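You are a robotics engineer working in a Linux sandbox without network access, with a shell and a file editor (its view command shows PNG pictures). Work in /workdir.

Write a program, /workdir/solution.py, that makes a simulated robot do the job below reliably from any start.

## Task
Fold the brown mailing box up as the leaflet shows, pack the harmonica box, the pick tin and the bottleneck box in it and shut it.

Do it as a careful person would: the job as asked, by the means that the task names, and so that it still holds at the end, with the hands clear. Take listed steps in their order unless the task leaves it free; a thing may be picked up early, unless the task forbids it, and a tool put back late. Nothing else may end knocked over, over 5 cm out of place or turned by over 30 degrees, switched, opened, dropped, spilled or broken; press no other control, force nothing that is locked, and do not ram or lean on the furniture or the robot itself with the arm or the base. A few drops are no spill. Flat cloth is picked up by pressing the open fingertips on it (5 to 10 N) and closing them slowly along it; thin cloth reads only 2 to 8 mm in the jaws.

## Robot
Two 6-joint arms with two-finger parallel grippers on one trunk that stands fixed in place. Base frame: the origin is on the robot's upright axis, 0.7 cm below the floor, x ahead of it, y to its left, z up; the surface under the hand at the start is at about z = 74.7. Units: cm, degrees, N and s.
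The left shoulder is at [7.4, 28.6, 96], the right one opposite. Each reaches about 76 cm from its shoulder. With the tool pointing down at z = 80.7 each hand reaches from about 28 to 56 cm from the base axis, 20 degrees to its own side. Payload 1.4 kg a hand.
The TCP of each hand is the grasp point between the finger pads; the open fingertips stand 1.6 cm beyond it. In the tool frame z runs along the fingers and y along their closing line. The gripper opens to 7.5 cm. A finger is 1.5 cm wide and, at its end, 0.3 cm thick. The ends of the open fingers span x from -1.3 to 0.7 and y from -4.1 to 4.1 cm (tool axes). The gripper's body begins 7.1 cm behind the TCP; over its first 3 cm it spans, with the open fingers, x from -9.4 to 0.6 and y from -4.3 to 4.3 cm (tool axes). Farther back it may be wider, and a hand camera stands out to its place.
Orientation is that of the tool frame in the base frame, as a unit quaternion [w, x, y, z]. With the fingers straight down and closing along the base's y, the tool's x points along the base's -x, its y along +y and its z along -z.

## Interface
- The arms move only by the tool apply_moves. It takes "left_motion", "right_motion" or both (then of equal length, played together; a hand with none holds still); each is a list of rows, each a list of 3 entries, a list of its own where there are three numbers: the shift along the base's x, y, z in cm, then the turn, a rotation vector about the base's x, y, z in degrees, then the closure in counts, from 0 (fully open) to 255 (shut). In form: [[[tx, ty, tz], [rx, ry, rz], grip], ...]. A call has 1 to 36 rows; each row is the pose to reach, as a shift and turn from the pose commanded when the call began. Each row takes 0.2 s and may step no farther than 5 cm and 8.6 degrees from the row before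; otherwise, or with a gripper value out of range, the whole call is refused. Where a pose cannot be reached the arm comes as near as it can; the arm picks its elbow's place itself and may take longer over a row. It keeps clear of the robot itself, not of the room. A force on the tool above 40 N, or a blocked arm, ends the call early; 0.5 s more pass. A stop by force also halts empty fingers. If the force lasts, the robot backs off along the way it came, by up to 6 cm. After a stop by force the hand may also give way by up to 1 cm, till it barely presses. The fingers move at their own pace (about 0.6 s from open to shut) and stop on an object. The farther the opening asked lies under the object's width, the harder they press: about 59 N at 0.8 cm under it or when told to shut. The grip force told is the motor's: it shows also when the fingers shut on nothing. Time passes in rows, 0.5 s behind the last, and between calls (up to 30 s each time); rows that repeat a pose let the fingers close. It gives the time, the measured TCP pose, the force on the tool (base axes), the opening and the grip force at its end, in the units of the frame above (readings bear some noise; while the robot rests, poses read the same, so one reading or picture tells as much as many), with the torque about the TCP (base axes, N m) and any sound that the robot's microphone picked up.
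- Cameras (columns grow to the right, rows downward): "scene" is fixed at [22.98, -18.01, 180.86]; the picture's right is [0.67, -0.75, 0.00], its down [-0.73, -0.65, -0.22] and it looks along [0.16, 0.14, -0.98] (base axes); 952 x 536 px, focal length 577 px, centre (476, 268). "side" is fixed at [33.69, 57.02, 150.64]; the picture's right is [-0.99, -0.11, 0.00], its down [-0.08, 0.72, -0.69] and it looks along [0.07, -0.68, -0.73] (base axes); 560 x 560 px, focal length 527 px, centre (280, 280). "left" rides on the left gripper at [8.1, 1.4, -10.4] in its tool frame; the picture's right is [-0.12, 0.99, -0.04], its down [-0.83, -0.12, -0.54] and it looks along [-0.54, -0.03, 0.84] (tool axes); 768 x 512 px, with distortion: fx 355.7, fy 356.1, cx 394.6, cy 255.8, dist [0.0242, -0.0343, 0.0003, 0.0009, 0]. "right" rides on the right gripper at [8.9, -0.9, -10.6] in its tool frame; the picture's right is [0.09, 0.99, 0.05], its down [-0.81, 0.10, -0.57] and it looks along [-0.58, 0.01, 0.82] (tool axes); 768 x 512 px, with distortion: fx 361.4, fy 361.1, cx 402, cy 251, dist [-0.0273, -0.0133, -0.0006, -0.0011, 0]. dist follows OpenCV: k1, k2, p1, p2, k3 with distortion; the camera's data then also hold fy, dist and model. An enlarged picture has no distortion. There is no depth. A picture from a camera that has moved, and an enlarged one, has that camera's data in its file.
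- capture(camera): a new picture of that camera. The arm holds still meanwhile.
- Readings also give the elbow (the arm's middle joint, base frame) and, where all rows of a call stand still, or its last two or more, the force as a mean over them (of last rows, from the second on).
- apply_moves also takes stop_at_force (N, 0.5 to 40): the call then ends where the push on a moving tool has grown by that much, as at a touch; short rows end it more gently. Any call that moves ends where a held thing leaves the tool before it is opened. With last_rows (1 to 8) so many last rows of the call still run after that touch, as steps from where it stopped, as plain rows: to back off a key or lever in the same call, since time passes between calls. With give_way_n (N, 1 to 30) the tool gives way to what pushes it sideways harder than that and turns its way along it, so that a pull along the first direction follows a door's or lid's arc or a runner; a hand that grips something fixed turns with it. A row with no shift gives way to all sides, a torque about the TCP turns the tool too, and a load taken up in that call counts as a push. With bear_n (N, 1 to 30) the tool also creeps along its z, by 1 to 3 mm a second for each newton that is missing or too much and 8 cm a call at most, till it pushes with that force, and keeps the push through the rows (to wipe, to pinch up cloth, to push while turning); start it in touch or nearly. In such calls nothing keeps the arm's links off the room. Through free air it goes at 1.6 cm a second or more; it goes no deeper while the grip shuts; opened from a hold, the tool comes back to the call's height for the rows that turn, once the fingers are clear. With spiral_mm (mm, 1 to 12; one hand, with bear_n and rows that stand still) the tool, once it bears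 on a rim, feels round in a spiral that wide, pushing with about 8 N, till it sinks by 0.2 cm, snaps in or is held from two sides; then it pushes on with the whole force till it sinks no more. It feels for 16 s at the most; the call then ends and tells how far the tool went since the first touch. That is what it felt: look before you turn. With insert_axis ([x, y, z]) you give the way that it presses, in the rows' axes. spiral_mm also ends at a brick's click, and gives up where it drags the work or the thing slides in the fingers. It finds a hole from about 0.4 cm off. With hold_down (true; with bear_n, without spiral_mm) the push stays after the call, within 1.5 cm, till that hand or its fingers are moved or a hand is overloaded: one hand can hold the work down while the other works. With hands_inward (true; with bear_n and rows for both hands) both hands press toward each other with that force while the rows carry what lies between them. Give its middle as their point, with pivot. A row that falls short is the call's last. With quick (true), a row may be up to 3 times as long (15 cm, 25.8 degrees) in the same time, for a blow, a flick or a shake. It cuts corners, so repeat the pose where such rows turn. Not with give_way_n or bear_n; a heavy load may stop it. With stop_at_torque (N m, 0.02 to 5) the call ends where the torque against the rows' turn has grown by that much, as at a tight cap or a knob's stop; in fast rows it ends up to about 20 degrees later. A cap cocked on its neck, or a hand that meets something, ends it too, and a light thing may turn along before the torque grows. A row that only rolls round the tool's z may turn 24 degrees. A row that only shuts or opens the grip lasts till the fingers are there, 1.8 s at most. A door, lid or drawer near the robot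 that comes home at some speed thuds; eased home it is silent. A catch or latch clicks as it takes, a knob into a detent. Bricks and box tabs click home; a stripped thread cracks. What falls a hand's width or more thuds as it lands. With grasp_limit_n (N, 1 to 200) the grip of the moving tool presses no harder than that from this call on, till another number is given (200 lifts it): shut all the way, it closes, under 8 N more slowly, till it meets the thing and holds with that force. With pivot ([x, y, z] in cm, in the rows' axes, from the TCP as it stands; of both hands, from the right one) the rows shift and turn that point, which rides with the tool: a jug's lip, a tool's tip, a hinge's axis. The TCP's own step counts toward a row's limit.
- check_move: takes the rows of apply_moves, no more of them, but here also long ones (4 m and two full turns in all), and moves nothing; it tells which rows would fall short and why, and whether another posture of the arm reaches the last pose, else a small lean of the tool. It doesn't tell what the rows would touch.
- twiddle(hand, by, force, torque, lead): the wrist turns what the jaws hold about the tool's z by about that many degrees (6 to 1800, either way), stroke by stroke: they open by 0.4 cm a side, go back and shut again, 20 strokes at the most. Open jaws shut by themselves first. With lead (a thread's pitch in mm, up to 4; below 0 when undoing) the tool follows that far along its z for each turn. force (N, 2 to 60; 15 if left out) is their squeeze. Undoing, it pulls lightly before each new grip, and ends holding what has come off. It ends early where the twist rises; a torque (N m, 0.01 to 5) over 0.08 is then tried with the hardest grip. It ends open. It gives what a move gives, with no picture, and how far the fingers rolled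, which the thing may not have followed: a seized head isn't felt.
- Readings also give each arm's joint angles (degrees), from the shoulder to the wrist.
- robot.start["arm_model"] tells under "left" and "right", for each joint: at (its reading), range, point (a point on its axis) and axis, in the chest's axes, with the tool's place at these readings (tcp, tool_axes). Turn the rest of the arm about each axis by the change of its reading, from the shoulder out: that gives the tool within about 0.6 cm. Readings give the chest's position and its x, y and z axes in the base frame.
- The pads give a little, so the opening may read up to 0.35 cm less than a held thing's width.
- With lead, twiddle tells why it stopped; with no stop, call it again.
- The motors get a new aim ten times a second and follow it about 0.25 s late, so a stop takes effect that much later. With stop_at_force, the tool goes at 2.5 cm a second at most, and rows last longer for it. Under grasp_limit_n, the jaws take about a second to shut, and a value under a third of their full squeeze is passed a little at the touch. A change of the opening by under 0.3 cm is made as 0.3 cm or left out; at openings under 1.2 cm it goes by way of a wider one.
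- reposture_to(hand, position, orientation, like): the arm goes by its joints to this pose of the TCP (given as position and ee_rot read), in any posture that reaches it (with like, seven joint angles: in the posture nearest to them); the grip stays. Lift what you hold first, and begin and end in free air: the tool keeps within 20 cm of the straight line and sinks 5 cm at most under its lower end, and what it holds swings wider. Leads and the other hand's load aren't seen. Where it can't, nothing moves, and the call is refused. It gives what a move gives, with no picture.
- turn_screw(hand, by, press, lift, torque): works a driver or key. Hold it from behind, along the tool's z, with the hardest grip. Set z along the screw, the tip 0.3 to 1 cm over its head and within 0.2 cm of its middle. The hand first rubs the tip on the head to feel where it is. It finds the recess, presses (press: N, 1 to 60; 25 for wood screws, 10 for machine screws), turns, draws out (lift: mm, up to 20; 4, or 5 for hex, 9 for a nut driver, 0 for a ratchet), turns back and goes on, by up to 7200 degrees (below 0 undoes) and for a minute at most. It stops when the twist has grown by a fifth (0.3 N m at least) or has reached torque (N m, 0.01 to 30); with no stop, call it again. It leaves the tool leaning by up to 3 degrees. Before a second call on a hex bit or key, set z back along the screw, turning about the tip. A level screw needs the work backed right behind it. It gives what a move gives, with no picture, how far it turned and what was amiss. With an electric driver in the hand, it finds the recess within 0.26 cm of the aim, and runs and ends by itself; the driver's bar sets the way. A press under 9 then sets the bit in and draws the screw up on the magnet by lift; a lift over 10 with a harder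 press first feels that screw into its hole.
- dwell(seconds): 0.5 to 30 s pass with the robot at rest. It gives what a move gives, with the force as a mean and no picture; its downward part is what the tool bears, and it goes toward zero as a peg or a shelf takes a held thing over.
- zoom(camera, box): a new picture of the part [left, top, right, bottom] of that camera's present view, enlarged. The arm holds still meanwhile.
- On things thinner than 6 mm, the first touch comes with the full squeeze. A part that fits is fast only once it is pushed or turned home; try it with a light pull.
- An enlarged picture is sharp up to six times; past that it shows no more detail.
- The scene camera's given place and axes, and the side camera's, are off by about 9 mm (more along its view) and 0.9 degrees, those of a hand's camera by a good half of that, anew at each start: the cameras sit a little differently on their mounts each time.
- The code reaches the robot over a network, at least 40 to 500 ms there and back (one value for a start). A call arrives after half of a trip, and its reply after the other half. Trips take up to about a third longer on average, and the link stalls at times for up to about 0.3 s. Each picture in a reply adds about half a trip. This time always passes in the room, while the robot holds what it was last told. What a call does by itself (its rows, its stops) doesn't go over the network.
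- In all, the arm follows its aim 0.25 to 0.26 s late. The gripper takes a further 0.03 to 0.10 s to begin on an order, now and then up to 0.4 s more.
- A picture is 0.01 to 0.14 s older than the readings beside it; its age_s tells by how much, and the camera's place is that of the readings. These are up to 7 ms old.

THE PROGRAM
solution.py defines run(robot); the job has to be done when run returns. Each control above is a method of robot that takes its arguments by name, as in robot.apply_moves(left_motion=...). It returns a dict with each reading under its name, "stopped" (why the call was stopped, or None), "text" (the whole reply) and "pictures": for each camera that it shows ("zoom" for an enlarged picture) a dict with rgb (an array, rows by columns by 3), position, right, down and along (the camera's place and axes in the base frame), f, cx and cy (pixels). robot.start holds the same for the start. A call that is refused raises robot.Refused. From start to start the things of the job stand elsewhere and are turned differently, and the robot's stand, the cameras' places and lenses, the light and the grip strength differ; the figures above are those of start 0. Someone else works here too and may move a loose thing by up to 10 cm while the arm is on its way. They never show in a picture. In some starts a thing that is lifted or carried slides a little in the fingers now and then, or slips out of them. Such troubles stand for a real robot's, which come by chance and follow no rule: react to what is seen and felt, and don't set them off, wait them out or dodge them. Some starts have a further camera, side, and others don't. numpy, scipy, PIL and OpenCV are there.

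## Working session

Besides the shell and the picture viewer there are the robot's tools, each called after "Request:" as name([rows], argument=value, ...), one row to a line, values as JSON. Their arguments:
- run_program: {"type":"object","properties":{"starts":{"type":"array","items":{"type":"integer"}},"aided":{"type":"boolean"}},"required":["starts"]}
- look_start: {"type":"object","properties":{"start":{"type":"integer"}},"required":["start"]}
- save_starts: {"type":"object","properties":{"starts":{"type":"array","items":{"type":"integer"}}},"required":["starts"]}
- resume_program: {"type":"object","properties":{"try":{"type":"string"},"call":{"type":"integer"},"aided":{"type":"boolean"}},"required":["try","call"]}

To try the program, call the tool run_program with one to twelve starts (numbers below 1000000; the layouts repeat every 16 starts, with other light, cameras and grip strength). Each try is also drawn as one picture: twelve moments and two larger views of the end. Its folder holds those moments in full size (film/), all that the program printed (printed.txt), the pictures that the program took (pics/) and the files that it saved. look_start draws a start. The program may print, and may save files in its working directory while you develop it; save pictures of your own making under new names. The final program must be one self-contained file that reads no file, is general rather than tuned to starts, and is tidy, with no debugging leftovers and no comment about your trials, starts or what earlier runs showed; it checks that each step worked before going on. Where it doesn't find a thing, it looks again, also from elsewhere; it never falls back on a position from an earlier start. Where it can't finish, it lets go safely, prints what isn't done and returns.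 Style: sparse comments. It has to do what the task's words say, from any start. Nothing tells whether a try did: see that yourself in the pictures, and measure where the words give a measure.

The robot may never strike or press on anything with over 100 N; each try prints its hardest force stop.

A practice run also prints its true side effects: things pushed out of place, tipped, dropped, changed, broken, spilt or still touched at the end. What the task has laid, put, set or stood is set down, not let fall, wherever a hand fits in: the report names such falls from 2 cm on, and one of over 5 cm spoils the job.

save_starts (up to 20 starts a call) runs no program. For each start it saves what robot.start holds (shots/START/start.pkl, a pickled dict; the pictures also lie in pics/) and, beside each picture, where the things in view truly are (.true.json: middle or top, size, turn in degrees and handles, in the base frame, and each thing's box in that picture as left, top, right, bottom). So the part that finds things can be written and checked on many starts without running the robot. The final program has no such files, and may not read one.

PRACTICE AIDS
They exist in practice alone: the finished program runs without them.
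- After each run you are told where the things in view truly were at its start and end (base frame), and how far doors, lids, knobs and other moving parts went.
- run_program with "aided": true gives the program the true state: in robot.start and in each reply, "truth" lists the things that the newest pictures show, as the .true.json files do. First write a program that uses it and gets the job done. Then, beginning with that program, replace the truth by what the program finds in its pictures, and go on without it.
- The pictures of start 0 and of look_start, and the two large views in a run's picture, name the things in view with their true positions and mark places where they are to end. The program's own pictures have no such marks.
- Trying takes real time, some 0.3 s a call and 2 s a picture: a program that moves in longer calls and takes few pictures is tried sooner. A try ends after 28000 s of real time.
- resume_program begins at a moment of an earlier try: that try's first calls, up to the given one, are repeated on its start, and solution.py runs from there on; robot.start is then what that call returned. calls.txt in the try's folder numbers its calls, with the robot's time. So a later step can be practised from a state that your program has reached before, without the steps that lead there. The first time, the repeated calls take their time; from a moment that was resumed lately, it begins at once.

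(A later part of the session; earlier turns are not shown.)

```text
truly, at the start (base frame, cm): brown mailing box middle [34.9, 9.4, 74.8], turned 156.0 degrees; harmonica box middle [46.2, -37.3, 76.8], turned 163.0 degrees; brown mailing box inside top [34.8, 9.3, 75.0], turned 156.0 degrees; pick tin middle [47.4, -28.8, 76.6], turned -151.0 degrees; bottleneck box middle [53.7, -25.1, 77.2], turned 112.0 degrees; teal band t-shirt middle [22.8, -57.7, 77.9], its own corners (two of the hem, then the upper outer ends) [[14.9, -57.2, 74.8], [22.2, -57.3, 74.8], [26.5, -68.1, 74.8], [18.3, -49.4, 74.8]], the middle of its top edge [30.8, -61.0, 75.2], 20% lying open; brown mailing box back wall middle [30.0, -1.2, 74.8], turned to -0.0 degrees (shut 90.0, open 0.0); brown mailing box right back ear middle [19.8, 3.4, 74.8], turned to 0.0 degrees (shut 90.0, open 0.0); brown mailing box right side middle [24.7, 14.1, 74.8], turned to 0.0 degrees (shut 90.0, open 0.0); brown mailing box lid middle [25.4, -11.4, 74.8], turned to 0.0 degrees (shut 90.0, open 0.0); brown mailing box right lid wing middle [16.0, -7.5, 74.8], turned to 0.0 degrees (shut 90.0, open 0.0); brown mailing box left back ear middle [40.2, -5.8, 74.8], turned to 0.0 degrees (shut 90.0, open 0.0); brown mailing box left side middle [45.1, 4.8, 74.8], turned to 0.0 degrees (shut 90.0, open 0.0); brown mailing box left lid wing middle [34.5, -16.0, 74.8], turned to 0.0 degrees (shut 90.0, open 0.0); brown mailing box front wall middle [39.7, 20.1, 74.8], turned to -0.0 degrees (shut 90.0, open 0.0); brown mailing box right front ear middle [29.5, 24.8, 74.8], turned to -0.0 degrees (shut 90.0, open 0.0)
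truly, at the end (base frame, cm): brown mailing box middle [39.0, 2.0, 74.8], turned 176.0 degrees; harmonica box middle [38.4, -2.2, 76.2], turned 176.0 degrees; brown mailing box inside top [39.0, 1.9, 75.0], turned 176.0 degrees; pick tin middle [35.1, 4.4, 76.0], turned -96.0 degrees; bottleneck box middle [42.3, 4.3, 76.6], turned -125.0 degrees; teal band t-shirt middle [22.8, -57.7, 77.9], its own corners (two of the hem, then the upper outer ends) [[14.9, -57.2, 74.8], [22.2, -57.3, 74.8], [26.5, -68.1, 74.8], [18.3, -49.4, 74.8]], the middle of its top edge [30.8, -61.0, 75.2], 20% lying open; folded teal t-shirt middle [52.1, -64.8, 77.6]; folded teal t-shirt middle [51.8, -64.0, 75.7]
truly, parts that move: brown mailing box back wall turns from 90 (shut) to 0 (open) degrees: -0 at the start, -2.5 to 90.5 on the way, 87.7 at the end; brown mailing box right back ear turns from 90 (shut) to 0 (open) degrees: 0 at the start, -17.1 to 150.5 on the way, 89.5 at the end; brown mailing box right side turns from 90 (shut) to 0 (open) degrees: 0 at the start, 0 to 142.3 on the way, 90.3 at the end; brown mailing box lid turns from 90 (shut) to 0 (open) degrees: 0 at the start, -3 to 94.5 on the way, 94.5 at the end; brown mailing box right lid wing turns from 90 (shut) to 0 (open) degrees: 0 at the start, 0 to 153.1 on the way, 91.1 at the end; brown mailing box left back ear turns from 90 (shut) to 0 (open) degrees: 0 at the start, -27.9 to 151.4 on the way, 89.8 at the end; brown mailing box left side turns from 90 (shut) to 0 (open) degrees: 0 at the start, 0 to 146.6 on the way, 89.6 at the end; brown mailing box left lid wing turns from 90 (shut) to 0 (open) degrees: 0 at the start, 0 to 160.6 on the way, 94.9 at the end

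start 179: the program ran to its end; ended at 1176 s after 629 calls; force stops 0; side effects: none; picture: runs/105_start179/film.png
truly, at the start (base frame, cm): brown mailing box middle [27.4, 21.3, 73.4], turned -179.0 degrees; harmonica box middle [50.4, -8.1, 75.3], turned 7.0 degrees; brown mailing box inside top [27.4, 21.1, 73.6], turned -179.0 degrees; pick tin middle [50.8, 0.4, 75.4], turned 170.0 degrees; bottleneck box middle [52.4, 7.9, 75.6], turned 130.0 degrees; brown mailing box left front ear middle [38.4, 33.2, 73.4], turned to -0.0 degrees (shut 90.0, open 0.0); brown mailing box lid flap middle [27.8, -12.4, 73.4], turned to 0.0 degrees (shut 90.0, open 0.0); brown mailing box left side middle [38.6, 21.4, 73.4], turned to 0.0 degrees (shut 90.0, open 0.0); brown mailing box left lid wing middle [37.9, -1.9, 73.4], turned to 0.0 degrees (shut 90.0, open 0.0); brown mailing box lid middle [27.7, -1.7, 73.4], turned to 0.0 degrees (shut 90.0, open 0.0); brown mailing box front wall middle [27.2, 33.0, 73.4], turned to -0.0 degrees (shut 90.0, open 0.0); brown mailing box wall top middle [27.2, 35.9, 73.4], turned to -0.0 degrees (shut 90.0, open 0.0); brown mailing box inner wall middle [27.1, 38.7, 73.4], turned to 0.0 degrees (shut 90.0, open 0.0); brown mailing box right lid wing middle [17.5, -2.1, 73.4], turned to 0.0 degrees (shut 90.0, open 0.0); brown mailing box left back ear middle [38.7, 9.7, 73.4], turned to 0.0 degrees (shut 90.0, open 0.0); brown mailing box back wall middle [27.5, 9.5, 73.4], turned to -0.0 degrees (shut 90.0, open 0.0)
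truly, at the end (base frame, cm): brown mailing box middle [34.1, -8.4, 73.4], turned 0.0 degrees; harmonica box middle [33.5, -4.4, 74.7], turned -1.0 degrees; brown mailing box inside top [34.1, -8.2, 73.6], turned 0.0 degrees; pick tin middle [37.9, -11.0, 74.7], turned 139.0 degrees; bottleneck box middle [30.6, -10.7, 75.0], turned 90.0 degrees; teal band t-shirt middle [27.7, -44.7, 76.4], its own corners (two of the hem, then the upper outer ends) [[19.8, -45.3, 73.4], [27.0, -44.3, 73.4], [32.8, -54.4, 73.4], [22.0, -37.1, 73.4]], the middle of its top edge [36.1, -46.7, 73.8], 20% lying open; folded teal t-shirt middle [53.8, -47.1, 76.2]; folded teal t-shirt middle [53.6, -46.3, 74.2]
truly, parts that move: brown mailing box left front ear turns from 90 (shut) to 0 (open) degrees: -0 at the start, -18.3 to 130.9 on the way, 89.6 at the end; brown mailing box lid flap turns from 90 (shut) to 0 (open) degrees: 0 at the start, 0 to 108.5 on the way, 85.3 at the end; brown mailing box left side turns from 90 (shut) to 0 (open) degrees: 0 at the start, 0 to 142.7 on the way, 89.6 at the end; brown mailing box left lid wing turns from 90 (shut) to 0 (open) degrees: 0 at the start, 0 to 153.1 on the way, 90.9 at the end; brown mailing box lid turns from 90 (shut) to 0 (open) degrees: 0 at the start, -1.7 to 94.5 on the way, 94.5 at the end; brown mailing box front wall turns from 90 (shut) to 0 (open) degrees: -0 at the start, -0 to 93.5 on the way, 89.5 at the end; brown mailing box wall top turns from 90 (shut) to 0 (open) degrees: -0 at the start, -0 to 97.1 on the way, 79.9 at the end; brown mailing box inner wall turns from 90 (shut) to 0 (open) degrees: 0 at the start, 0 to 107.8 on the way, 99.2 at the end

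start 187: the program ran to its end; ended at 1622 s after 704 calls; force stops 0; side effects: none; picture: runs/105_start187/film.png
truly, at the start (base frame, cm): brown mailing box middle [25.0, 19.3, 74.4], turned -179.0 degrees; harmonica box middle [56.7, 9.6, 76.5], turned 158.0 degrees; brown mailing box inside top [25.0, 19.1, 74.5], turned -179.0 degrees; pick tin middle [55.8, 4.0, 76.3], turned -140.0 degrees; bottleneck box middle [52.3, -3.9, 76.8], turned 149.0 degrees; teal band t-shirt middle [31.3, -43.9, 77.4], its own corners (two of the hem, then the upper outer ends) [[23.5, -45.3, 74.4], [30.6, -43.6, 74.4], [37.4, -53.1, 74.4], [25.0, -36.9, 74.4]], the middle of its top edge [39.9, -45.1, 74.7], 20% lying open; brown mailing box front wall middle [24.7, 31.0, 74.4], turned to -0.0 degrees (shut 90.0, open 0.0); brown mailing box wall top middle [24.6, 33.9, 74.4], turned to -0.0 degrees (shut 90.0, open 0.0); brown mailing box left front ear middle [35.9, 31.3, 74.4], turned to -0.0 degrees (shut 90.0, open 0.0); brown mailing box inner wall middle [24.6, 36.7, 74.4], turned to 0.0 degrees (shut 90.0, open 0.0); brown mailing box left side middle [36.2, 19.6, 74.4], turned to 0.0 degrees (shut 90.0, open 0.0); brown mailing box right side middle [13.8, 19.0, 74.4], turned to 0.0 degrees (shut 90.0, open 0.0); folded teal t-shirt middle [56.8, -41.1, 77.2]; brown mailing box back wall middle [25.3, 7.6, 74.4], turned to -0.0 degrees (shut 90.0, open 0.0); folded teal t-shirt middle [56.0, -41.3, 75.2]; brown mailing box left back ear middle [36.5, 7.9, 74.4], turned to 0.0 degrees (shut 90.0, open 0.0)
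truly, at the end (base frame, cm): brown mailing box middle [38.5, 5.0, 74.4], turned 172.0 degrees; harmonica box middle [37.7, 0.8, 75.9], turned 172.0 degrees; brown mailing box inside top [38.4, 4.9, 74.5], turned 172.0 degrees; pick tin middle [42.6, 7.1, 75.7], turned -178.0 degrees; bottleneck box middle [35.2, 8.4, 76.1], turned -159.0 degrees; teal band t-shirt middle [31.3, -43.9, 77.5], its own corners (two of the hem, then the upper outer ends) [[23.5, -45.3, 74.4], [30.6, -43.6, 74.4], [37.4, -53.1, 74.4], [25.0, -36.9, 74.4]], the middle of its top edge [39.9, -45.1, 74.7], 21% lying open
truly, parts that move: brown mailing box front wall turns from 90 (shut) to 0 (open) degrees: -0 at the start, -0 to 93.4 on the way, 89.5 at the end; brown mailing box wall top turns from 90 (shut) to 0 (open) degrees: -0 at the start, -0 to 97.5 on the way, 79.5 at the end; brown mailing box left front ear turns from 90 (shut) to 0 (open) degrees: -0 at the start, -17.1 to 131.2 on the way, 89.6 at the end; brown mailing box inner wall turns from 90 (shut) to 0 (open) degrees: 0 at the start, 0 to 109.2 on the way, 99.6 at the end; brown mailing box left side turns from 90 (shut) to 0 (open) degrees: 0 at the start, 0 to 142.2 on the way, 89.1 at the end; brown mailing box right side turns from 90 (shut) to 0 (open) degrees: 0 at the start, 0 to 139.4 on the way, 89.1 at the end; brown mailing box back wall turns from 90 (shut) to 0 (open) degrees: -0 at the start, -2.5 to 90.6 on the way, 58.4 at the end; brown mailing box left back ear turns from 90 (shut) to 0 (open) degrees: 0 at the start, -17 to 152.1 on the way, 90.7 at the end
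Not done: shut the lid (the lid stays open).

start 203: the program ran to its end; ended at 1105 s after 609 calls; force stops 1, the hardest at 40 N; side effects: none; picture: runs/105_start203/film.png
truly, at the start (base frame, cm): brown mailing box middle [25.0, 19.3, 74.4], turned -179.0 degrees; harmonica box middle [56.7, 9.6, 76.5], turned 158.0 degrees; brown mailing box inside top [25.0, 19.1, 74.5], turned -179.0 degrees; pick tin middle [55.8, 4.0, 76.3], turned -140.0 degrees; bottleneck box middle [52.3, -3.9, 76.8], turned 149.0 degrees; teal band t-shirt middle [31.3, -43.9, 77.4], its own corners (two of the hem, then the upper outer ends) [[23.5, -45.3, 74.4], [30.6, -43.6, 74.4], [37.4, -53.1, 74.4], [25.0, -36.9, 74.4]], the middle of its top edge [39.9, -45.1, 74.7], 20% lying open; brown mailing box left front ear middle [35.9, 31.3, 74.4], turned to -0.0 degrees (shut 90.0, open 0.0); brown mailing box left side middle [36.2, 19.6, 74.4], turned to 0.0 degrees (shut 90.0, open 0.0); brown mailing box front wall middle [24.7, 31.0, 74.4], turned to -0.0 degrees (shut 90.0, open 0.0); brown mailing box wall top middle [24.6, 33.9, 74.4], turned to -0.0 degrees (shut 90.0, open 0.0); brown mailing box inner wall middle [24.6, 36.7, 74.4], turned to 0.0 degrees (shut 90.0, open 0.0); brown mailing box left back ear middle [36.5, 7.9, 74.4], turned to 0.0 degrees (shut 90.0, open 0.0); brown mailing box right front ear middle [13.5, 30.8, 74.4], turned to -0.0 degrees (shut 90.0, open 0.0); brown mailing box back wall middle [25.3, 7.6, 74.4], turned to -0.0 degrees (shut 90.0, open 0.0); brown mailing box right side middle [13.8, 19.0, 74.4], turned to 0.0 degrees (shut 90.0, open 0.0); folded teal t-shirt middle [56.8, -41.1, 77.2]
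truly, at the end (base frame, cm): brown mailing box middle [36.4, 7.4, 74.4], turned 173.0 degrees; harmonica box middle [35.3, 3.6, 75.9], turned 173.0 degrees; brown mailing box inside top [36.3, 7.2, 74.5], turned 173.0 degrees; pick tin middle [40.4, 9.4, 75.7], turned -176.0 degrees; bottleneck box middle [33.0, 10.8, 76.1], turned 143.0 degrees; teal band t-shirt middle [31.3, -43.9, 77.4], its own corners (two of the hem, then the upper outer ends) [[23.5, -45.3, 74.4], [30.6, -43.6, 74.4], [37.4, -53.1, 74.4], [25.0, -36.9, 74.4]], the middle of its top edge [39.9, -45.1, 74.7], 20% lying open
truly, parts that move: brown mailing box left front ear turns from 90 (shut) to 0 (open) degrees: -0 at the start, -14.5 to 131.6 on the way, 89.6 at the end; brown mailing box left side turns from 90 (shut) to 0 (open) degrees: 0 at the start, 0 to 141.6 on the way, 89.6 at the end; brown mailing box front wall turns from 90 (shut) to 0 (open) degrees: -0 at the start, -0 to 93.4 on the way, 89.5 at the end; brown mailing box wall top turns from 90 (shut) to 0 (open) degrees: -0 at the start, -0 to 97.5 on the way, 79.7 at the end; brown mailing box inner wall turns from 90 (shut) to 0 (open) degrees: 0 at the start, 0 to 109.1 on the way, 99.4 at the end; brown mailing box left back ear turns from 90 (shut) to 0 (open) degrees: 0 at the start, -14.4 to 152 on the way, 89.9 at the end; brown mailing box right front ear turns from 90 (shut) to 0 (open) degrees: -0 at the start, -14.6 to 130.9 on the way, 89.6 at the end; brown mailing box back wall turns from 90 (shut) to 0 (open) degrees: -0 at the start, -2.4 to 90.5 on the way, 87.7 at the end

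start 169: the program ran to its end; ended at 985 s after 550 calls; force stops 0; side effects: none; picture: runs/105_start169/film.png
truly, at the start (base frame, cm): brown mailing box middle [39.7, 15.1, 75.1], turned -166.0 degrees; harmonica box middle [67.7, 13.6, 77.0], turned -152.0 degrees; brown mailing box inside top [39.7, 15.0, 75.2], turned -166.0 degrees; pick tin middle [67.9, 7.5, 77.0], turned -119.0 degrees; bottleneck box middle [65.2, -0.6, 77.2], turned -57.0 degrees; brown mailing box right back ear middle [31.6, 1.1, 75.1], turned to 0.0 degrees (shut 90.0, open 0.0); brown mailing box right lid wing middle [35.3, -9.9, 75.1], turned to 0.0 degrees (shut 90.0, open 0.0); brown mailing box right side middle [28.8, 12.5, 75.1], turned to 0.0 degrees (shut 90.0, open 0.0); brown mailing box back wall middle [42.5, 3.7, 75.1], turned to -0.0 degrees (shut 90.0, open 0.0); brown mailing box right front ear middle [26.0, 23.9, 75.1], turned to -0.0 degrees (shut 90.0, open 0.0); brown mailing box lid middle [45.1, -7.1, 75.1], turned to 0.0 degrees (shut 90.0, open 0.0); brown mailing box front wall middle [36.9, 26.5, 75.1], turned to -0.0 degrees (shut 90.0, open 0.0); brown mailing box wall top middle [36.2, 29.3, 75.1], turned to -0.0 degrees (shut 90.0, open 0.0); brown mailing box inner wall middle [35.6, 32.1, 75.1], turned to 0.0 degrees (shut 90.0, open 0.0); brown mailing box lid flap middle [47.7, -17.6, 75.1], turned to 0.0 degrees (shut 90.0, open 0.0); brown mailing box left side middle [50.6, 17.8, 75.1], turned to 0.0 degrees (shut 90.0, open 0.0)
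truly, at the end (base frame, cm): brown mailing box middle [41.0, 4.8, 75.1], turned -173.0 degrees; harmonica box middle [42.3, 0.9, 76.4], turned -173.0 degrees; brown mailing box inside top [41.0, 4.7, 75.2], turned -173.0 degrees; pick tin middle [44.6, 7.9, 76.4], turned -172.0 degrees; bottleneck box middle [38.2, 8.2, 76.6], turned 37.0 degrees; teal band t-shirt middle [43.2, -45.3, 78.1], its own corners (two of the hem, then the upper outer ends) [[35.3, -46.0, 75.1], [42.5, -45.0, 75.0], [48.4, -55.1, 75.0], [37.5, -37.8, 75.0]], the middle of its top edge [51.6, -47.4, 75.4], 20% lying open
truly, parts that move: brown mailing box right back ear turns from 90 (shut) to 0 (open) degrees: 0 at the start, -11.7 to 151.1 on the way, 89.8 at the end; brown mailing box right lid wing turns from 90 (shut) to 0 (open) degrees: 0 at the start, 0 to 159.5 on the way, 94.4 at the end; brown mailing box right side turns from 90 (shut) to 0 (open) degrees: 0 at the start, 0 to 140.2 on the way, 89.6 at the end; brown mailing box back wall turns from 90 (shut) to 0 (open) degrees: -0 at the start, -2.6 to 90.5 on the way, 87.7 at the end; brown mailing box right front ear turns from 90 (shut) to 0 (open) degrees: -0 at the start, -11.7 to 130.3 on the way, 89.6 at the end; brown mailing box lid turns from 90 (shut) to 0 (open) degrees: 0 at the start, -1.2 to 94.5 on the way, 94.5 at the end; brown mailing box front wall turns from 90 (shut) to 0 (open) degrees: -0 at the start, -0 to 93.4 on the way, 89.5 at the end; brown mailing box wall top turns from 90 (shut) to 0 (open) degrees: -0 at the start, -0 to 97.4 on the way, 79.7 at the end

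start 173: the program ran to its end; ended at 1130 s after 629 calls; force stops 0; side effects: none; picture: runs/105_start173/film.png
truly, at the start (base frame, cm): brown mailing box middle [41.3, 11.0, 74.8], turned 160.0 degrees; harmonica box middle [72.6, -12.1, 76.9], turned 165.0 degrees; brown mailing box inside top [41.2, 10.8, 75.0], turned 160.0 degrees; pick tin middle [74.0, -19.9, 76.6], turned -129.0 degrees; bottleneck box middle [74.0, -28.2, 77.1], turned -24.0 degrees; brown mailing box right side middle [30.8, 14.9, 74.8], turned to -0.0 degrees (shut 90.0, open 0.0); brown mailing box lid flap middle [29.6, -20.6, 74.8], turned to 0.0 degrees (shut 90.0, open 0.0); brown mailing box lid middle [33.3, -10.5, 74.8], turned to -0.0 degrees (shut 90.0, open 0.0); brown mailing box right back ear middle [26.7, 4.0, 74.8], turned to 0.0 degrees (shut 90.0, open 0.0); brown mailing box right lid wing middle [23.6, -7.3, 74.8], turned to 0.0 degrees (shut 90.0, open 0.0); brown mailing box back wall middle [37.2, 0.0, 74.8], turned to -0.0 degrees (shut 90.0, open 0.0); brown mailing box right front ear middle [34.9, 25.9, 74.8], turned to -0.0 degrees (shut 90.0, open 0.0); brown mailing box left lid wing middle [42.8, -14.4, 74.8], turned to 0.0 degrees (shut 90.0, open 0.0); brown mailing box front wall middle [45.4, 22.0, 74.8], turned to -0.0 degrees (shut 90.0, open 0.0); brown mailing box wall top middle [46.4, 24.7, 74.8], turned to -0.0 degrees (shut 90.0, open 0.0); brown mailing box left side middle [51.8, 7.1, 74.8], turned to -0.0 degrees (shut 90.0, open 0.0)
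truly, at the end (base frame, cm): brown mailing box middle [44.2, 3.8, 74.8], turned 166.0 degrees; harmonica box middle [45.9, 7.4, 76.3], turned 166.0 degrees; brown mailing box inside top [44.2, 3.6, 75.0], turned 166.0 degrees; pick tin middle [47.5, 0.3, 76.0], turned -154.0 degrees; bottleneck box middle [40.7, 1.7, 76.5], turned -13.0 degrees; teal band t-shirt middle [44.1, -51.4, 77.9], its own corners (two of the hem, then the upper outer ends) [[36.2, -52.2, 74.8], [43.4, -51.0, 74.8], [49.5, -61.0, 74.8], [38.2, -44.0, 74.8]], the middle of its top edge [52.6, -53.2, 75.2], 20% lying open
truly, parts that move: brown mailing box right side turns from 90 (shut) to 0 (open) degrees: -0 at the start, -0 to 139.9 on the way, 89.6 at the end; brown mailing box lid flap turns from 90 (shut) to 0 (open) degrees: 0 at the start, 0 to 105.8 on the way, 85.3 at the end; brown mailing box lid turns from 90 (shut) to 0 (open) degrees: -0 at the start, -1.1 to 94.5 on the way, 94.5 at the end; brown mailing box right back ear turns from 90 (shut) to 0 (open) degrees: 0 at the start, -11 to 150.3 on the way, 89.9 at the end; brown mailing box right lid wing turns from 90 (shut) to 0 (open) degrees: 0 at the start, 0 to 152.6 on the way, 90.5 at the end; brown mailing box back wall turns from 90 (shut) to 0 (open) degrees: -0 at the start, -2.6 to 90.5 on the way, 87.7 at the end; brown mailing box right front ear turns from 90 (shut) to 0 (open) degrees: -0 at the start, -11 to 131.3 on the way, 89.6 at the end; brown mailing box left lid wing turns from 90 (shut) to 0 (open) degrees: 0 at the start, 0 to 160 on the way, 94.7 at the end

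start 177: the program ran to its end; ended at 1249 s after 651 calls; force stops 1, the hardest at 40 N; side effects: none; picture: runs/105_start177/film.png
truly, at the start (base frame, cm): brown mailing box middle [27.0, 15.4, 73.3], turned 173.0 degrees; harmonica box middle [60.0, 7.0, 75.3], turned 164.0 degrees; brown mailing box inside top [27.0, 15.2, 73.5], turned 173.0 degrees; pick tin middle [57.8, -3.5, 75.2], turned -91.0 degrees; bottleneck box middle [52.2, -9.3, 75.6], turned 9.0 degrees; brown mailing box left lid wing middle [34.2, -9.0, 73.3], turned to 0.0 degrees (shut 90.0, open 0.0); brown mailing box left front ear middle [39.6, 25.6, 73.3], turned to -0.0 degrees (shut 90.0, open 0.0); brown mailing box front wall middle [28.5, 27.0, 73.3], turned to -0.0 degrees (shut 90.0, open 0.0); brown mailing box lid middle [24.1, -7.4, 73.3], turned to 0.0 degrees (shut 90.0, open 0.0); brown mailing box left side middle [38.2, 13.9, 73.3], turned to 0.0 degrees (shut 90.0, open 0.0); brown mailing box wall top middle [28.9, 29.9, 73.3], turned to -0.0 degrees (shut 90.0, open 0.0); brown mailing box lid flap middle [22.8, -18.0, 73.3], turned to 0.0 degrees (shut 90.0, open 0.0); brown mailing box inner wall middle [29.3, 32.7, 73.3], turned to 0.0 degrees (shut 90.0, open 0.0); brown mailing box left back ear middle [36.7, 2.4, 73.3], turned to 0.0 degrees (shut 90.0, open 0.0); brown mailing box back wall middle [25.6, 3.7, 73.3], turned to -0.0 degrees (shut 90.0, open 0.0); brown mailing box right front ear middle [17.4, 28.4, 73.3], turned to -0.0 degrees (shut 90.0, open 0.0)
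truly, at the end (base frame, cm): brown mailing box middle [37.6, 4.8, 73.3], turned 178.0 degrees; harmonica box middle [41.8, 4.4, 74.7], turned 88.0 degrees; brown mailing box inside top [37.6, 4.6, 73.5], turned 178.0 degrees; pick tin middle [34.9, 0.7, 74.6], turned 178.0 degrees; bottleneck box middle [35.0, 8.2, 75.0], turned 88.0 degrees; teal band t-shirt middle [32.1, -49.1, 76.3], its own corners (two of the hem, then the upper outer ends) [[24.3, -50.4, 73.3], [31.4, -48.8, 73.3], [38.2, -58.3, 73.3], [25.8, -42.1, 73.3]], the middle of its top edge [40.7, -50.3, 73.7], 20% lying open
truly, parts that move: brown mailing box left lid wing turns from 90 (shut) to 0 (open) degrees: 0 at the start, 0 to 161.3 on the way, 95.6 at the end; brown mailing box left front ear turns from 90 (shut) to 0 (open) degrees: -0 at the start, -17.9 to 131.6 on the way, 89.6 at the end; brown mailing box front wall turns from 90 (shut) to 0 (open) degrees: -0 at the start, -0 to 93.4 on the way, 89.5 at the end; brown mailing box lid turns from 90 (shut) to 0 (open) degrees: 0 at the start, -1.1 to 94.5 on the way, 94.5 at the end; brown mailing box left side turns from 90 (shut) to 0 (open) degrees: 0 at the start, 0 to 142.6 on the way, 89.6 at the end; brown mailing box wall top turns from 90 (shut) to 0 (open) degrees: -0 at the start, -0 to 97.2 on the way, 80.5 at the end; brown mailing box lid flap turns from 90 (shut) to 0 (open) degrees: 0 at the start, 0 to 106.6 on the way, 85.3 at the end; brown mailing box inner wall turns from 90 (shut) to 0 (open) degrees: 0 at the start, 0 to 107.7 on the way, 98.6 at the end

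start 181: the program ran to its end; ended at 1042 s after 553 calls; force stops 0; side effects: none; picture: runs/105_start181/film.png
truly, at the start (base frame, cm): brown mailing box middle [45.9, 26.3, 73.3], turned 28.0 degrees; harmonica box middle [64.6, 2.1, 75.2], turned 137.0 degrees; brown mailing box inside top [45.8, 26.5, 73.5], turned 28.0 degrees; pick tin middle [61.9, -6.6, 75.1], turned -110.0 degrees; bottleneck box middle [54.8, -8.4, 75.6], turned 73.0 degrees; brown mailing box left back ear middle [30.5, 31.3, 73.3], turned to 0.0 degrees (shut 90.0, open 0.0); brown mailing box left side middle [36.0, 21.0, 73.3], turned to 0.0 degrees (shut 90.0, open 0.0); brown mailing box back wall middle [40.3, 36.7, 73.3], turned to -0.0 degrees (shut 90.0, open 0.0); brown mailing box left lid wing middle [25.9, 42.0, 73.3], turned to 0.0 degrees (shut 90.0, open 0.0); brown mailing box left front ear middle [41.5, 10.7, 73.3], turned to -0.0 degrees (shut 90.0, open 0.0); brown mailing box lid middle [35.0, 46.5, 73.3], turned to 0.0 degrees (shut 90.0, open 0.0); brown mailing box front wall middle [51.4, 16.0, 73.3], turned to -0.0 degrees (shut 90.0, open 0.0); brown mailing box wall top middle [52.7, 13.4, 73.3], turned to -0.0 degrees (shut 90.0, open 0.0); brown mailing box right back ear middle [50.2, 41.9, 73.3], turned to 0.0 degrees (shut 90.0, open 0.0); brown mailing box right side middle [55.7, 31.6, 73.3], turned to 0.0 degrees (shut 90.0, open 0.0); order board middle [60.1, -4.6, 73.6], turned -41.0 degrees
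truly, at the end (base frame, cm): brown mailing box middle [37.3, -4.2, 73.3], turned 3.0 degrees; harmonica box middle [37.6, 0.2, 74.6], turned -177.0 degrees; pick tin middle [41.4, -6.4, 74.5], turned -77.0 degrees; bottleneck box middle [34.1, -7.1, 75.0], turned 34.0 degrees; teal band t-shirt middle [44.8, -39.0, 76.3], its own corners (two of the hem, then the upper outer ends) [[37.0, -40.1, 73.3], [44.1, -38.6, 73.3], [50.6, -48.4, 73.3], [38.7, -31.8, 73.3]], the middle of its top edge [53.4, -40.5, 73.7], 20% lying open
truly, parts that move: brown mailing box left back ear turns from 90 (shut) to 0 (open) degrees: 0 at the start, -7.1 to 151.1 on the way, 89.9 at the end; brown mailing box left side turns from 90 (shut) to 0 (open) degrees: 0 at the start, 0 to 138 on the way, 89.6 at the end; brown mailing box back wall turns from 90 (shut) to 0 (open) degrees: -0 at the start, -2.3 to 90.5 on the way, 87.7 at the end; brown mailing box left lid wing turns from 90 (shut) to 0 (open) degrees: 0 at the start, 0 to 154 on the way, 91.4 at the end; brown mailing box left front ear turns from 90 (shut) to 0 (open) degrees: -0 at the start, -7.1 to 131 on the way, 89.6 at the end; brown mailing box lid turns from 90 (shut) to 0 (open) degrees: 0 at the start, -1.5 to 94.5 on the way, 94.5 at the end; brown mailing box front wall turns from 90 (shut) to 0 (open) degrees: -0 at the start, -0 to 93.6 on the way, 89.5 at the end; brown mailing box wall top turns from 90 (shut) to 0 (open) degrees: -0 at the start, -0 to 97 on the way, 79.5 at the end

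start 172: the program ran to its end; ended at 1174 s after 591 calls; force stops 1, the hardest at 40 N; side effects: none; picture: runs/105_start172/film.png
truly, at the start (base frame, cm): brown mailing box middle [48.3, 5.5, 73.2], turned 9.0 degrees; harmonica box middle [74.6, -37.8, 75.2], turned 9.0 degrees; brown mailing box inside top [48.3, 5.7, 73.3], turned 9.0 degrees; pick tin middle [71.1, -30.6, 75.1], turned 124.0 degrees; bottleneck box middle [70.8, -21.1, 75.6], turned 47.0 degrees; brown mailing box left side middle [37.2, 3.7, 73.2], turned to 0.0 degrees (shut 90.0, open 0.0); brown mailing box left back ear middle [35.3, 15.2, 73.2], turned to 0.0 degrees (shut 90.0, open 0.0); brown mailing box left front ear middle [39.1, -7.9, 73.2], turned to -0.0 degrees (shut 90.0, open 0.0); brown mailing box left lid wing middle [34.5, 26.8, 73.2], turned to 0.0 degrees (shut 90.0, open 0.0); brown mailing box back wall middle [46.4, 17.1, 73.2], turned to -0.0 degrees (shut 90.0, open 0.0); brown mailing box inner wall middle [51.1, -11.7, 73.2], turned to -0.0 degrees (shut 90.0, open 0.0); brown mailing box wall top middle [50.6, -8.9, 73.2], turned to -0.0 degrees (shut 90.0, open 0.0); brown mailing box front wall middle [50.2, -6.1, 73.2], turned to -0.0 degrees (shut 90.0, open 0.0); brown mailing box lid middle [44.6, 28.1, 73.2], turned to 0.0 degrees (shut 90.0, open 0.0); teal band t-shirt middle [38.6, -56.1, 76.2], its own corners (two of the hem, then the upper outer ends) [[30.7, -55.9, 73.2], [38.0, -55.7, 73.2], [42.7, -66.4, 73.1], [33.8, -48.0, 73.1]], the middle of its top edge [46.8, -59.1, 73.5], 20% lying open; brown mailing box right side middle [59.3, 7.3, 73.2], turned to 0.0 degrees (shut 90.0, open 0.0)
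truly, at the end (base frame, cm): brown mailing box middle [42.8, -6.3, 73.2], turned 2.0 degrees; harmonica box middle [42.6, -2.5, 74.5], turned 3.0 degrees; brown mailing box inside top [42.8, -6.1, 73.3], turned 2.0 degrees; pick tin middle [38.6, -8.8, 74.4], turned -143.0 degrees; bottleneck box middle [46.2, -9.2, 74.9], turned 62.0 degrees; teal band t-shirt middle [38.6, -56.1, 76.2], its own corners (two of the hem, then the upper outer ends) [[30.7, -55.9, 73.2], [38.0, -55.7, 73.2], [42.7, -66.4, 73.1], [33.8, -48.0, 73.1]], the middle of its top edge [46.8, -59.1, 73.5], 20% lying open
truly, parts that move: brown mailing box left side turns from 90 (shut) to 0 (open) degrees: 0 at the start, 0 to 139.5 on the way, 89.6 at the end; brown mailing box left back ear turns from 90 (shut) to 0 (open) degrees: 0 at the start, -10.2 to 150.6 on the way, 89.9 at the end; brown mailing box left front ear turns from 90 (shut) to 0 (open) degrees: -0 at the start, -10.3 to 130.7 on the way, 89.6 at the end; brown mailing box left lid wing turns from 90 (shut) to 0 (open) degrees: 0 at the start, 0 to 152.2 on the way, 90.2 at the end; brown mailing box back wall turns from 90 (shut) to 0 (open) degrees: -0 at the start, -2.8 to 90.5 on the way, 87.7 at the end; brown mailing box inner wall turns from 90 (shut) to 0 (open) degrees: -0 at the start, -0 to 109.3 on the way, 99.1 at the end; brown mailing box wall top turns from 90 (shut) to 0 (open) degrees: -0 at the start, -0 to 97.2 on the way, 80 at the end; brown mailing box front wall turns from 90 (shut) to 0 (open) degrees: -0 at the start, -0 to 93.5 on the way, 89.5 at the end
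```

```bash
cd /workdir; ./an 105 140; grep -h "overbend W.:" runs/105*/log.txt | grep -o "W[+-]=[0-9()]*" | tr '\n' ' '
```

```text
== 105_start169
[546] shut: B=88 L=94 FL=85

== 105_start172
!! [118] break_crease S+ row 16 (right hand):  40 N 
MISHAP break_crease S+ the right hand was stopped
[587] shut: B=88 L=94 FL=85

== 105_start173
[557] spot pick sc+si+ri [ 66.8 -17.2  75.8] err [0.1 0.6 1.6]  TILT23
[560] spot pick ri+sc [ 66.4 -17.6  75.8] err [-0.3  0.2  1.6]  TILT23
[625] shut: BE+=90 B=88 L=94 FL=85

== 105_start177
!! [275] roll_front row 3 (right hand):  40 N 
[425] change_hold: ERR(-1.1 +0.7 +0.2 +1) 
MISHAP break_crease W+ no hand reaches
[463] change_hold: ERR(-1.1 +0.7 +0.2 +1) 
[647] shut: ERR(-1.0 +0.7 +0.2 +2) B=88 L=94 FL=85

== 105_start179
[414] change_hold: ERR(-0.5 -0.4 -0.0 -0) 
[625] shut: ERR(-0.8 -0.2 -0.0 -0) B=88 L=94 FL=85

== 105_start181
[549] shut: ERR(-0.6 -0.7 +0.0 -1) B=88 L=94 FL=85

== 105_start187
!! [325] stand_up FL row 5 (right hand): the held thing left the tool
!! [443] overbend W+ right hand  row 1 (row 1: the arm would meet the other arm; short by 0.6 cm and 0.0 degrees)
!! [446] overbend W+ right hand  row 1 (row 1: the arm would meet the other arm; short by 0.4 cm and 0.0 degrees)
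!! [447] overbend W+ right hand  row 1 (row 1: the arm would meet the other arm; short by 0.6 cm and 0.0 degrees)
[562] shut: 
[590] shut: B=59 L=57 FL=30
[619] shut: B=57 W+=91(86)
[646] shut: W+=91(85)
[674] shut: W+=91(85)
[701] shut: W+=91(86)
TROUBLE shut_lid Trouble('the lid stays open')

== 105_start203
!! [266] roll_front row 2 (right hand):  40 N 
!! [479] pack harm row 5 (left hand): the held thing left the tool
!! [495] pack harm row 4 (left hand): the held thing left the tool
[605] shut: B=88 L=94 FL=85

== 105_start3259
!! [247] roll_front row 2 (left hand): the held thing left the tool
!! [251] roll_front row 4 (right hand):  40 N 
!! [473] pack harm row 5 (left hand): the held thing left the tool
!! [489] pack harm row 5 (left hand): the held thing left the tool
[579] shut: ERR(-0.2 -0.3 +0.6 -1) W+=91(86)
[610] shut: ERR(-0.1 -0.2 +0.6 -1) B=61 L=47 FL=56
[638] shut: ERR(-0.2 -0.3 +0.6 -1) B=88 L=94 FL=85
 2 stand_up W+:;
== 105_start3279
!! [112] stand_up S+ row 5 (left hand):  40 N 
MISHAP stand_up S+ the left hand was stopped
!! [417] overbend W+ right hand  row 2 (row 2: the arm would meet the other arm; short by 0.7 cm and 5.0 degrees)
MISHAP overbend W+ the right hand found no clear way
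!! [419] overbend W+ right hand  row 1 (row 1: the arm would meet the other arm; short by 1.5 cm and 0.0 degrees)
[597] shut: B=88 L=94 FL=85
 3 overbend W+:; 2 stand_up S+:;
== 105_start3390
[552] shut: ERR(-0.7 -0.1 +0.2 -0) B=88 L=94 FL=85

== 105_start80
!! [89] stand_up S+ row 4 (left hand):  40 N 
MISHAP stand_up S+ the left hand was stopped
!! [102] stand_up S+ row 3 (left hand):  40 N 
MISHAP stand_up S+ the left hand was stopped
!! [172] carry 41,8,165 right hand  row 7 (row 7: the arm would meet the other arm; short by 1.0 cm and 2.0 degrees)
!! [504] pack pick right hand  row 2 (row 2: joint 4 at its end (1 is at the shoulder); short by 0.6 cm and 0.0 degrees)
!! [539] pack bott row 5 (right hand): the held thing left the tool
MISHAP shut the box is not as expected
[590] shut: 
[620] shut: B=88 L=94 FL=85
 2 overbend W+:; 3 stand_up S+:;
W+=95 W-=96 W-=91 W+=97 W-=96 W+=91 W-=96 W+=93 W-=91 W+=96 W+=96 W-=92 W-=95 W+=92 W-=95 W+=92 W-=95 W+=91 W-=94 W+=93 W-=96 W+=92 W-=96 W+=91(85) 
```

```bash
cd /workdir && ./lg 105_start187 150 "overbend W+" | grep -v spot | tail -22; ./ll 105_start187 545 620 170
```

```text
runs/105_start187
   set overbend W+ 0.30 right
   !! [443] overbend W+ right hand  row 1 (row 1: the arm would meet the other arm; short by 0.6 cm and 0.0 degrees)
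   !! [446] overbend W+ right hand  row 1 (row 1: the arm would meet the other arm; short by 0.4 cm and 0.0 degrees)
   !! [447] overbend W+ right hand  row 1 (row 1: the arm would meet the other arm; short by 0.6 cm and 0.0 degrees)
[458] overbend W+: W+=92
[463] lay_lid: box 34.4 7.8 -168 tilt1 B=34
[467] carry 38,5,-188: box 38.1 5.1 173 
[472] fold_wings: 
[493] pack harm: 
[501] pack harm: 
[516] pack pick: 
[525] pack pick: 
[541] pack bott: 
[550] pack bott: 
[562] shut: 
[590] shut: B=59 L=57 FL=30
[619] shut: B=57 W+=91(86)
[646] shut: W+=91(85)
[674] shut: W+=91(85)
[701] shut: W+=91(86)
TROUBLE shut_lid Trouble('the lid stays open')
[545]  | L[3.4 -3.1 1.2] F[1 -1 6] w3.1
[546]  | L[2.9 -2.9 1.3] F[-0 -0 0] w4.4
[547]  | L[3.0 -2.9 8.3] F[-1 0 -3] w4.4
[555]  | L[3.0 -2.9 8.2] F[-1 -1 -1] w4.4 | R[0.1 30.4 12.7] F[1 -1 2] w0.0
[557]  | L[0.1 -8.7 7.6] F[4 -0 0] w2.6 | R[0.0 30.4 12.6] F[0 0 0] w0.0
[565]  | L[0.0 -8.7 7.6] F[2 -0 0] w2.6 | R[-0.1 30.2 12.4] F[-0 1 2] w0.0
[566]  | L[0.2 -8.8 3.0] F[1 0 2] w0.9 | R[-0.0 30.2 12.4] F[0 0 1] w0.0
[567] B=90 L=25 | L[0.2 -8.9 3.0] F[-1 0 0] w0.9 | R[-0.1 7.5 13.4] F[-2 1 2] w5.5
[568]  | L[-0.1 -8.5 4.8] F[1 1 3] w2.4 | R[-0.1 7.5 13.4] F[-0 2 1] w5.5
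[569] L=56 | L[-0.1 -8.5 4.8] F[0 1 0] w2.4 | R[-0.5 6.8 7.4] F[-0 1 3] w7.4
[570]  | L[0.0 -15.0 6.4] F[5 2 -0] w0.0 | R[-0.5 6.8 7.4] F[0 1 2] w7.4
[571] L=65 | L[-0.0 -15.0 6.4] F[0 0 1] w0.0 | R[-0.4 6.3 6.6] F[-2 -0 1] w7.4
[572] L=68 | L[-0.0 -15.0 6.4] F[-0 0 1] w0.0 | R[-0.4 6.3 6.1] F[2 2 4] w7.4
[573] L=72 | L[-0.0 -15.0 6.4] F[1 1 -1] w0.0 | R[-0.1 6.3 5.7] F[-2 0 2] w7.4
[574]  | L[0.3 -7.1 13.9] F[-6 -1 -1] w4.4 | R[-0.1 6.3 5.7] F[-1 -1 1] w7.4
[575]  | L[-0.2 -7.2 14.4] F[1 -0 -2] w4.4 | R[-0.1 6.3 5.7] F[-2 1 2] w7.4
[576]  | L[-0.2 -7.1 14.4] F[-1 -0 0] w4.4 | R[-0.1 6.3 5.7] F[-0 -0 2] w7.4
[577]  | L[0.1 -7.5 10.7] F[-3 0 0] w4.4 | R[-0.1 6.3 5.7] F[-1 -0 2] w7.4
[578] B=86 L=79 FL=69 | L[0.1 -5.6 10.0] F[6 -3 2] w4.5 | R[-0.0 6.5 5.6] F[-2 2 2] w7.4
[579] L=88 FL=42 | L[0.1 -5.8 6.8] F[4 -5 5] w4.5 | R[0.0 6.7 5.4] F[-1 1 2] w7.4
[580] L=90 FL=13 | L[0.0 -6.1 6.0] F[3 -1 8] w4.4 | R[0.0 6.7 5.4] F[-1 -0 2] w7.4
[582] L=80 FL=30 | L[-0.0 -13.2 12.0] F[-2 -0 -0] w4.4 | R[0.0 6.7 5.4] F[-2 2 4] w7.4
[583] BE-=88 B=67 L=57 | L[-0.0 -13.2 12.0] F[1 -0 0] w4.4 | R[-0.0 7.4 15.1] F[-4 -3 -1] w7.4
[584]  | L[-0.0 -13.2 12.0] F[1 -0 -1] w4.4 | R[-0.0 7.3 15.1] F[1 1 -1] w7.4
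[585] B=59 | L[-0.0 -13.2 12.0] F[1 1 0] w4.4 | R[0.1 8.8 17.6] F[-2 -1 -1] w7.4
[586]  | L[-0.0 -13.2 12.0] F[-0 0 -1] w4.4
[587]  | L[0.0 -9.0 19.8] F[0 -0 -2] w4.4
[591] B=53 | L[0.2 -9.4 19.8] F[-1 1 0] w4.4 | R[0.1 17.9 5.9] F[3 1 0] w7.4
[592]  | L[0.0 -11.8 7.2] F[5 1 2] w0.0 | R[0.0 18.0 5.9] F[1 -0 0] w7.4
[595]  | L[0.0 -11.8 7.3] F[0 0 1] w0.0 | R[0.2 17.9 5.8] F[1 0 -1] w7.4
[596]  | L[0.0 -11.8 7.3] F[1 1 -0] w0.0 | R[-0.1 17.8 6.0] F[3 0 0] w7.4
[597]  | L[-0.2 -9.6 4.1] F[0 -0 1] w0.0 | R[-0.1 17.8 6.0] F[1 0 -0] w7.4
[598] B=88 L=63 | L[-0.2 -9.6 4.1] F[-0 -1 2] w0.0 | R[0.2 10.5 4.6] F[-1 2 0] w7.4
[599] L=66 | L[-0.2 -9.7 4.1] F[1 -0 0] w0.0 | R[0.1 7.5 6.1] F[1 1 1] w7.4
[600]  | L[0.1 -15.1 6.5] F[-7 -2 -2] w0.0 | R[0.1 7.5 6.1] F[1 2 1] w7.4
[601] L=71 | L[0.2 -15.1 6.5] F[-1 1 -1] w0.0 | R[0.1 6.7 6.0] F[5 5 1] w7.4
[602] L=74 | L[0.2 -15.1 6.5] F[1 1 -1] w0.0 | R[0.1 6.5 5.8] F[1 1 1] w7.4
[603]  | L[0.3 -7.5 15.0] F[2 1 -2] w4.5 | R[0.1 6.5 5.8] F[1 1 1] w7.4
[604]  | L[-0.3 -7.6 15.5] F[8 -0 -2] w4.5 | R[0.1 6.5 5.8] F[1 1 1] w7.4
[605]  | L[0.0 -7.2 15.2] F[-1 -1 1] w4.5 | R[0.1 6.5 5.8] F[-0 1 1] w7.4
[606]  | L[0.1 -8.0 11.7] F[1 1 0] w4.5 | R[0.1 6.5 5.8] F[1 2 1] w7.4
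[607] L=80 FL=43 | L[0.0 -4.5 10.5] F[-1 -1 2] w4.5 | R[0.0 6.7 5.6] F[3 2 2] w7.4
[608] L=90 FL=17 | L[0.3 -4.0 6.8] F[2 -2 3] w4.5 | R[0.0 6.7 5.6] F[1 1 1] w7.4
[609] BE-=92 BE+=92 B=91 L=88 FL=16 | L[0.1 -4.9 5.9] F[4 1 7] w4.5 | R[0.0 6.7 5.6] F[1 1 1] w7.4
[611] BE-=89 BE+=89 B=86 L=76 FL=30 | L[-0.0 -13.1 12.1] F[-3 -0 0] w4.5 | R[0.0 6.7 5.6] F[2 3 2] w7.4
[612] B=65 L=57 | L[-0.0 -13.1 12.1] F[0 0 -1] w4.5 | R[-0.0 7.4 15.2] F[-4 -2 -2] w7.4
[613]  | L[-0.0 -13.1 12.1] F[0 1 -0] w4.5 | R[0.0 7.4 15.1] F[-1 -0 -1] w7.4
[614] B=57 | L[-0.0 -13.1 12.1] F[0 1 0] w4.5 | R[0.1 8.8 17.6] F[2 -0 -3] w7.4
[615]  | L[-0.0 -13.1 12.1] F[1 1 -0] w4.5
[616]  | L[0.0 -9.1 19.9] F[-2 -1 1] w4.5
[620] B=53 | L[0.2 -8.7 19.9] F[-3 0 2] w4.5 | R[-0.1 17.8 6.1] F[-4 1 -0] w7.4
```

```bash
cd /workdir && ./ll 105_start3259 565 636 170; grep MARK runs/105_start187/log.txt runs/105_start3259/log.txt
```

```text
[572]  | L[3.2 -3.7 8.2] F[-1 0 -0] w4.4 | R[0.1 30.8 12.1] F[-3 2 0] w0.4
[574]  | L[-0.0 -8.7 7.7] F[-4 2 1] w2.5 | R[0.2 30.6 12.1] F[2 -1 0] w0.0
[582]  | L[-0.0 -8.7 7.7] F[-0 0 0] w2.5 | R[-0.2 30.6 12.2] F[-0 -1 1] w0.0
[583]  | L[-0.0 -8.7 7.7] F[-1 0 0] w2.5 | R[0.0 30.5 12.0] F[-1 1 0] w0.0
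[584]  | L[0.1 -8.9 3.3] F[4 -1 3] w0.9 | R[0.0 30.5 12.0] F[0 1 1] w0.0
[585] B=90 L=25 | L[0.1 -8.9 3.3] F[2 -1 0] w0.9 | R[-0.3 7.6 13.6] F[4 2 2] w5.6
[586]  | L[-0.0 -8.5 4.8] F[5 2 1] w2.4 | R[-0.2 7.5 13.6] F[1 2 1] w5.6
[587] L=55 | L[-0.0 -8.5 4.8] F[2 1 1] w2.4 | R[-0.5 6.8 7.4] F[0 -0 5] w7.4
[588]  | L[0.2 -15.0 6.5] F[2 1 -1] w0.0 | R[-0.5 6.8 7.4] F[0 1 2] w7.4
[589] L=62 | L[0.2 -14.9 6.5] F[-1 -0 -1] w0.0 | R[-0.5 6.3 6.7] F[1 3 2] w7.4
[590] L=66 | L[0.2 -14.9 6.5] F[-0 0 -1] w0.0 | R[-0.4 6.2 6.2] F[-1 1 4] w7.4
[591] L=70 | L[0.2 -15.0 6.5] F[0 1 -1] w0.0 | R[-0.3 6.3 5.7] F[-2 -0 2] w7.4
[592]  | L[0.3 -7.2 14.0] F[-1 -1 -2] w4.5 | R[-0.3 6.3 5.7] F[-2 0 2] w7.4
[593]  | L[-0.4 -7.0 14.4] F[4 -0 -1] w4.5 | R[-0.2 6.3 5.7] F[-1 0 3] w7.4
[594]  | L[0.1 -7.1 14.1] F[2 0 -1] w4.5 | R[-0.2 6.3 5.7] F[-1 0 3] w7.4
[595]  | L[-0.0 -7.5 10.6] F[0 -0 2] w4.5 | R[-0.3 6.3 5.7] F[-1 1 2] w7.4
[596] B=86 L=78 FL=80 | L[-0.1 -5.7 10.1] F[0 -6 2] w4.5 | R[-0.0 6.5 5.5] F[-0 1 3] w7.4
[597] L=80 | L[-0.2 -5.8 7.9] F[2 -6 9] w4.5 | R[0.1 6.7 5.3] F[-0 1 2] w7.4
[598] FL=82 | L[0.1 -5.9 8.3] F[-3 -7 1] w4.5 | R[0.1 6.7 5.3] F[-1 1 3] w7.4
[599]  | L[-0.1 -5.8 7.8] F[0 -9 9] w4.4 | R[0.1 6.8 5.3] F[-1 2 3] w7.4
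[600]  | L[0.3 -5.8 8.3] F[2 -8 1] w4.5 | R[0.1 6.8 5.3] F[-2 4 5] w7.4
[601]  | L[0.2 -5.7 7.8] F[2 -10 8] w4.5 | R[0.0 6.8 5.3] F[-1 3 4] w7.4
[602] B=90 L=76 FL=56 | L[-0.1 -13.1 11.8] F[-3 1 -0] w4.4 | R[0.0 6.8 5.3] F[-0 1 2] w7.4
[603] B=67 L=56 | L[-0.1 -13.1 11.8] F[-1 1 -1] w4.4 | R[-0.1 7.3 15.2] F[1 1 -3] w7.4
[604]  | L[-0.1 -13.1 11.8] F[-0 0 -1] w4.4 | R[-0.1 7.3 15.2] F[1 0 -1] w7.4
[605] B=61 L=54 | L[-0.1 -13.1 11.8] F[0 -0 -1] w4.4 | R[0.0 9.0 17.5] F[5 2 -2] w7.4
[606] L=47 | L[-0.1 -13.1 11.8] F[1 0 -1] w4.4
[607]  | L[0.0 -9.0 19.7] F[-2 -0 -0] w4.4
[611] B=50 | L[-0.0 -9.3 19.7] F[-0 -1 -1] w4.4 | R[-0.0 18.9 6.0] F[-2 1 1] w7.4
[612]  | L[0.1 -11.9 7.2] F[7 3 1] w0.0 | R[-0.0 19.0 6.0] F[0 -0 0] w7.4
[615]  | L[0.1 -11.8 7.2] F[1 2 0] w0.0 | R[0.0 18.5 5.8] F[1 1 0] w7.4
[616]  | L[-0.1 -9.5 4.1] F[-0 -1 1] w0.0 | R[0.0 18.5 5.8] F[1 1 1] w7.4
[617] B=90 L=54 | L[-0.1 -9.5 4.1] F[0 -1 0] w0.0 | R[0.2 10.8 4.6] F[3 3 1] w7.4
[618] B=87 L=62 | L[-0.1 -9.5 4.1] F[1 -0 0] w0.0 | R[-0.1 7.4 6.6] F[1 1 2] w7.4
[619]  | L[0.2 -14.9 6.2] F[-0 -0 -1] w0.0 | R[-0.1 7.4 6.6] F[-0 1 2] w7.4
[620] B=90 L=67 | L[0.2 -14.9 6.2] F[-1 0 -2] w0.0 | R[-0.0 6.7 6.0] F[1 1 2] w7.4
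[621] L=68 | L[0.2 -14.9 6.2] F[0 -0 -2] w0.0 | R[-0.0 6.5 5.9] F[1 2 0] w7.4
[622]  | L[0.3 -7.1 14.1] F[2 -0 -2] w4.4 | R[-0.0 6.5 5.9] F[2 2 1] w7.4
[623]  | L[-0.4 -7.1 14.8] F[-4 0 0] w4.4 | R[-0.0 6.5 5.9] F[1 1 2] w7.4
[624]  | L[0.1 -7.2 14.2] F[-2 -1 -0] w4.4 | R[-0.0 6.5 5.9] F[1 2 2] w7.4
[625]  | L[-0.1 -7.6 10.8] F[-0 1 1] w4.4 | R[-0.0 6.5 5.9] F[1 1 1] w7.4
[626] B=86 L=75 FL=97 | L[0.0 -5.3 10.1] F[-4 -3 0] w4.5 | R[-0.0 6.5 5.8] F[1 2 2] w7.4
[627] L=87 FL=91 | L[0.1 -5.7 5.9] F[2 -5 1] w4.5 | R[-0.0 6.6 5.8] F[1 2 1] w7.4
[628] L=94 FL=85 | L[-0.0 -6.0 5.1] F[4 -1 4] w4.5 | R[-0.0 6.6 5.8] F[1 2 1] w7.4
[630]  | L[0.1 -13.1 11.8] F[-3 0 -1] w4.4 | R[-0.0 6.6 5.8] F[2 1 1] w7.4
[631]  | L[0.1 -13.1 11.9] F[1 1 -1] w4.4 | R[-0.0 7.3 15.1] F[1 0 -1] w7.4
[632]  | L[0.1 -13.1 11.9] F[0 1 -0] w4.4 | R[-0.0 7.3 15.1] F[0 1 -1] w7.4
[633]  | L[0.1 -13.1 11.9] F[0 0 -1] w4.4 | R[-0.0 9.0 17.4] F[-0 -0 -1] w7.4
[634]  | L[0.1 -13.1 11.9] F[-1 0 -1] w4.4
[635]  | L[0.1 -9.0 19.7] F[-0 1 -2] w4.4
runs/105_start187/log.txt:MARK survey 36 t=72
runs/105_start187/log.txt:MARK fold_sides 138 t=294
runs/105_start187/log.txt:MARK fold_ears 218 t=506
runs/105_start187/log.txt:MARK fold_front 267 t=613
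runs/105_start187/log.txt:MARK fold_back 293 t=688
runs/105_start187/log.txt:MARK fold_wings 473 t=1083
runs/105_start187/log.txt:MARK pack_all 554 t=1221
runs/105_start3259/log.txt:MARK survey 36 t=53
runs/105_start3259/log.txt:MARK fold_sides 139 t=226
runs/105_start3259/log.txt:MARK fold_ears 212 t=384
runs/105_start3259/log.txt:MARK fold_front 264 t=475
runs/105_start3259/log.txt:MARK fold_back 291 t=540
runs/105_start3259/log.txt:MARK fold_wings 458 t=872
runs/105_start3259/log.txt:MARK pack_all 571 t=1003
runs/105_start3259/log.txt:MARK shut_lid 639 t=1143
```

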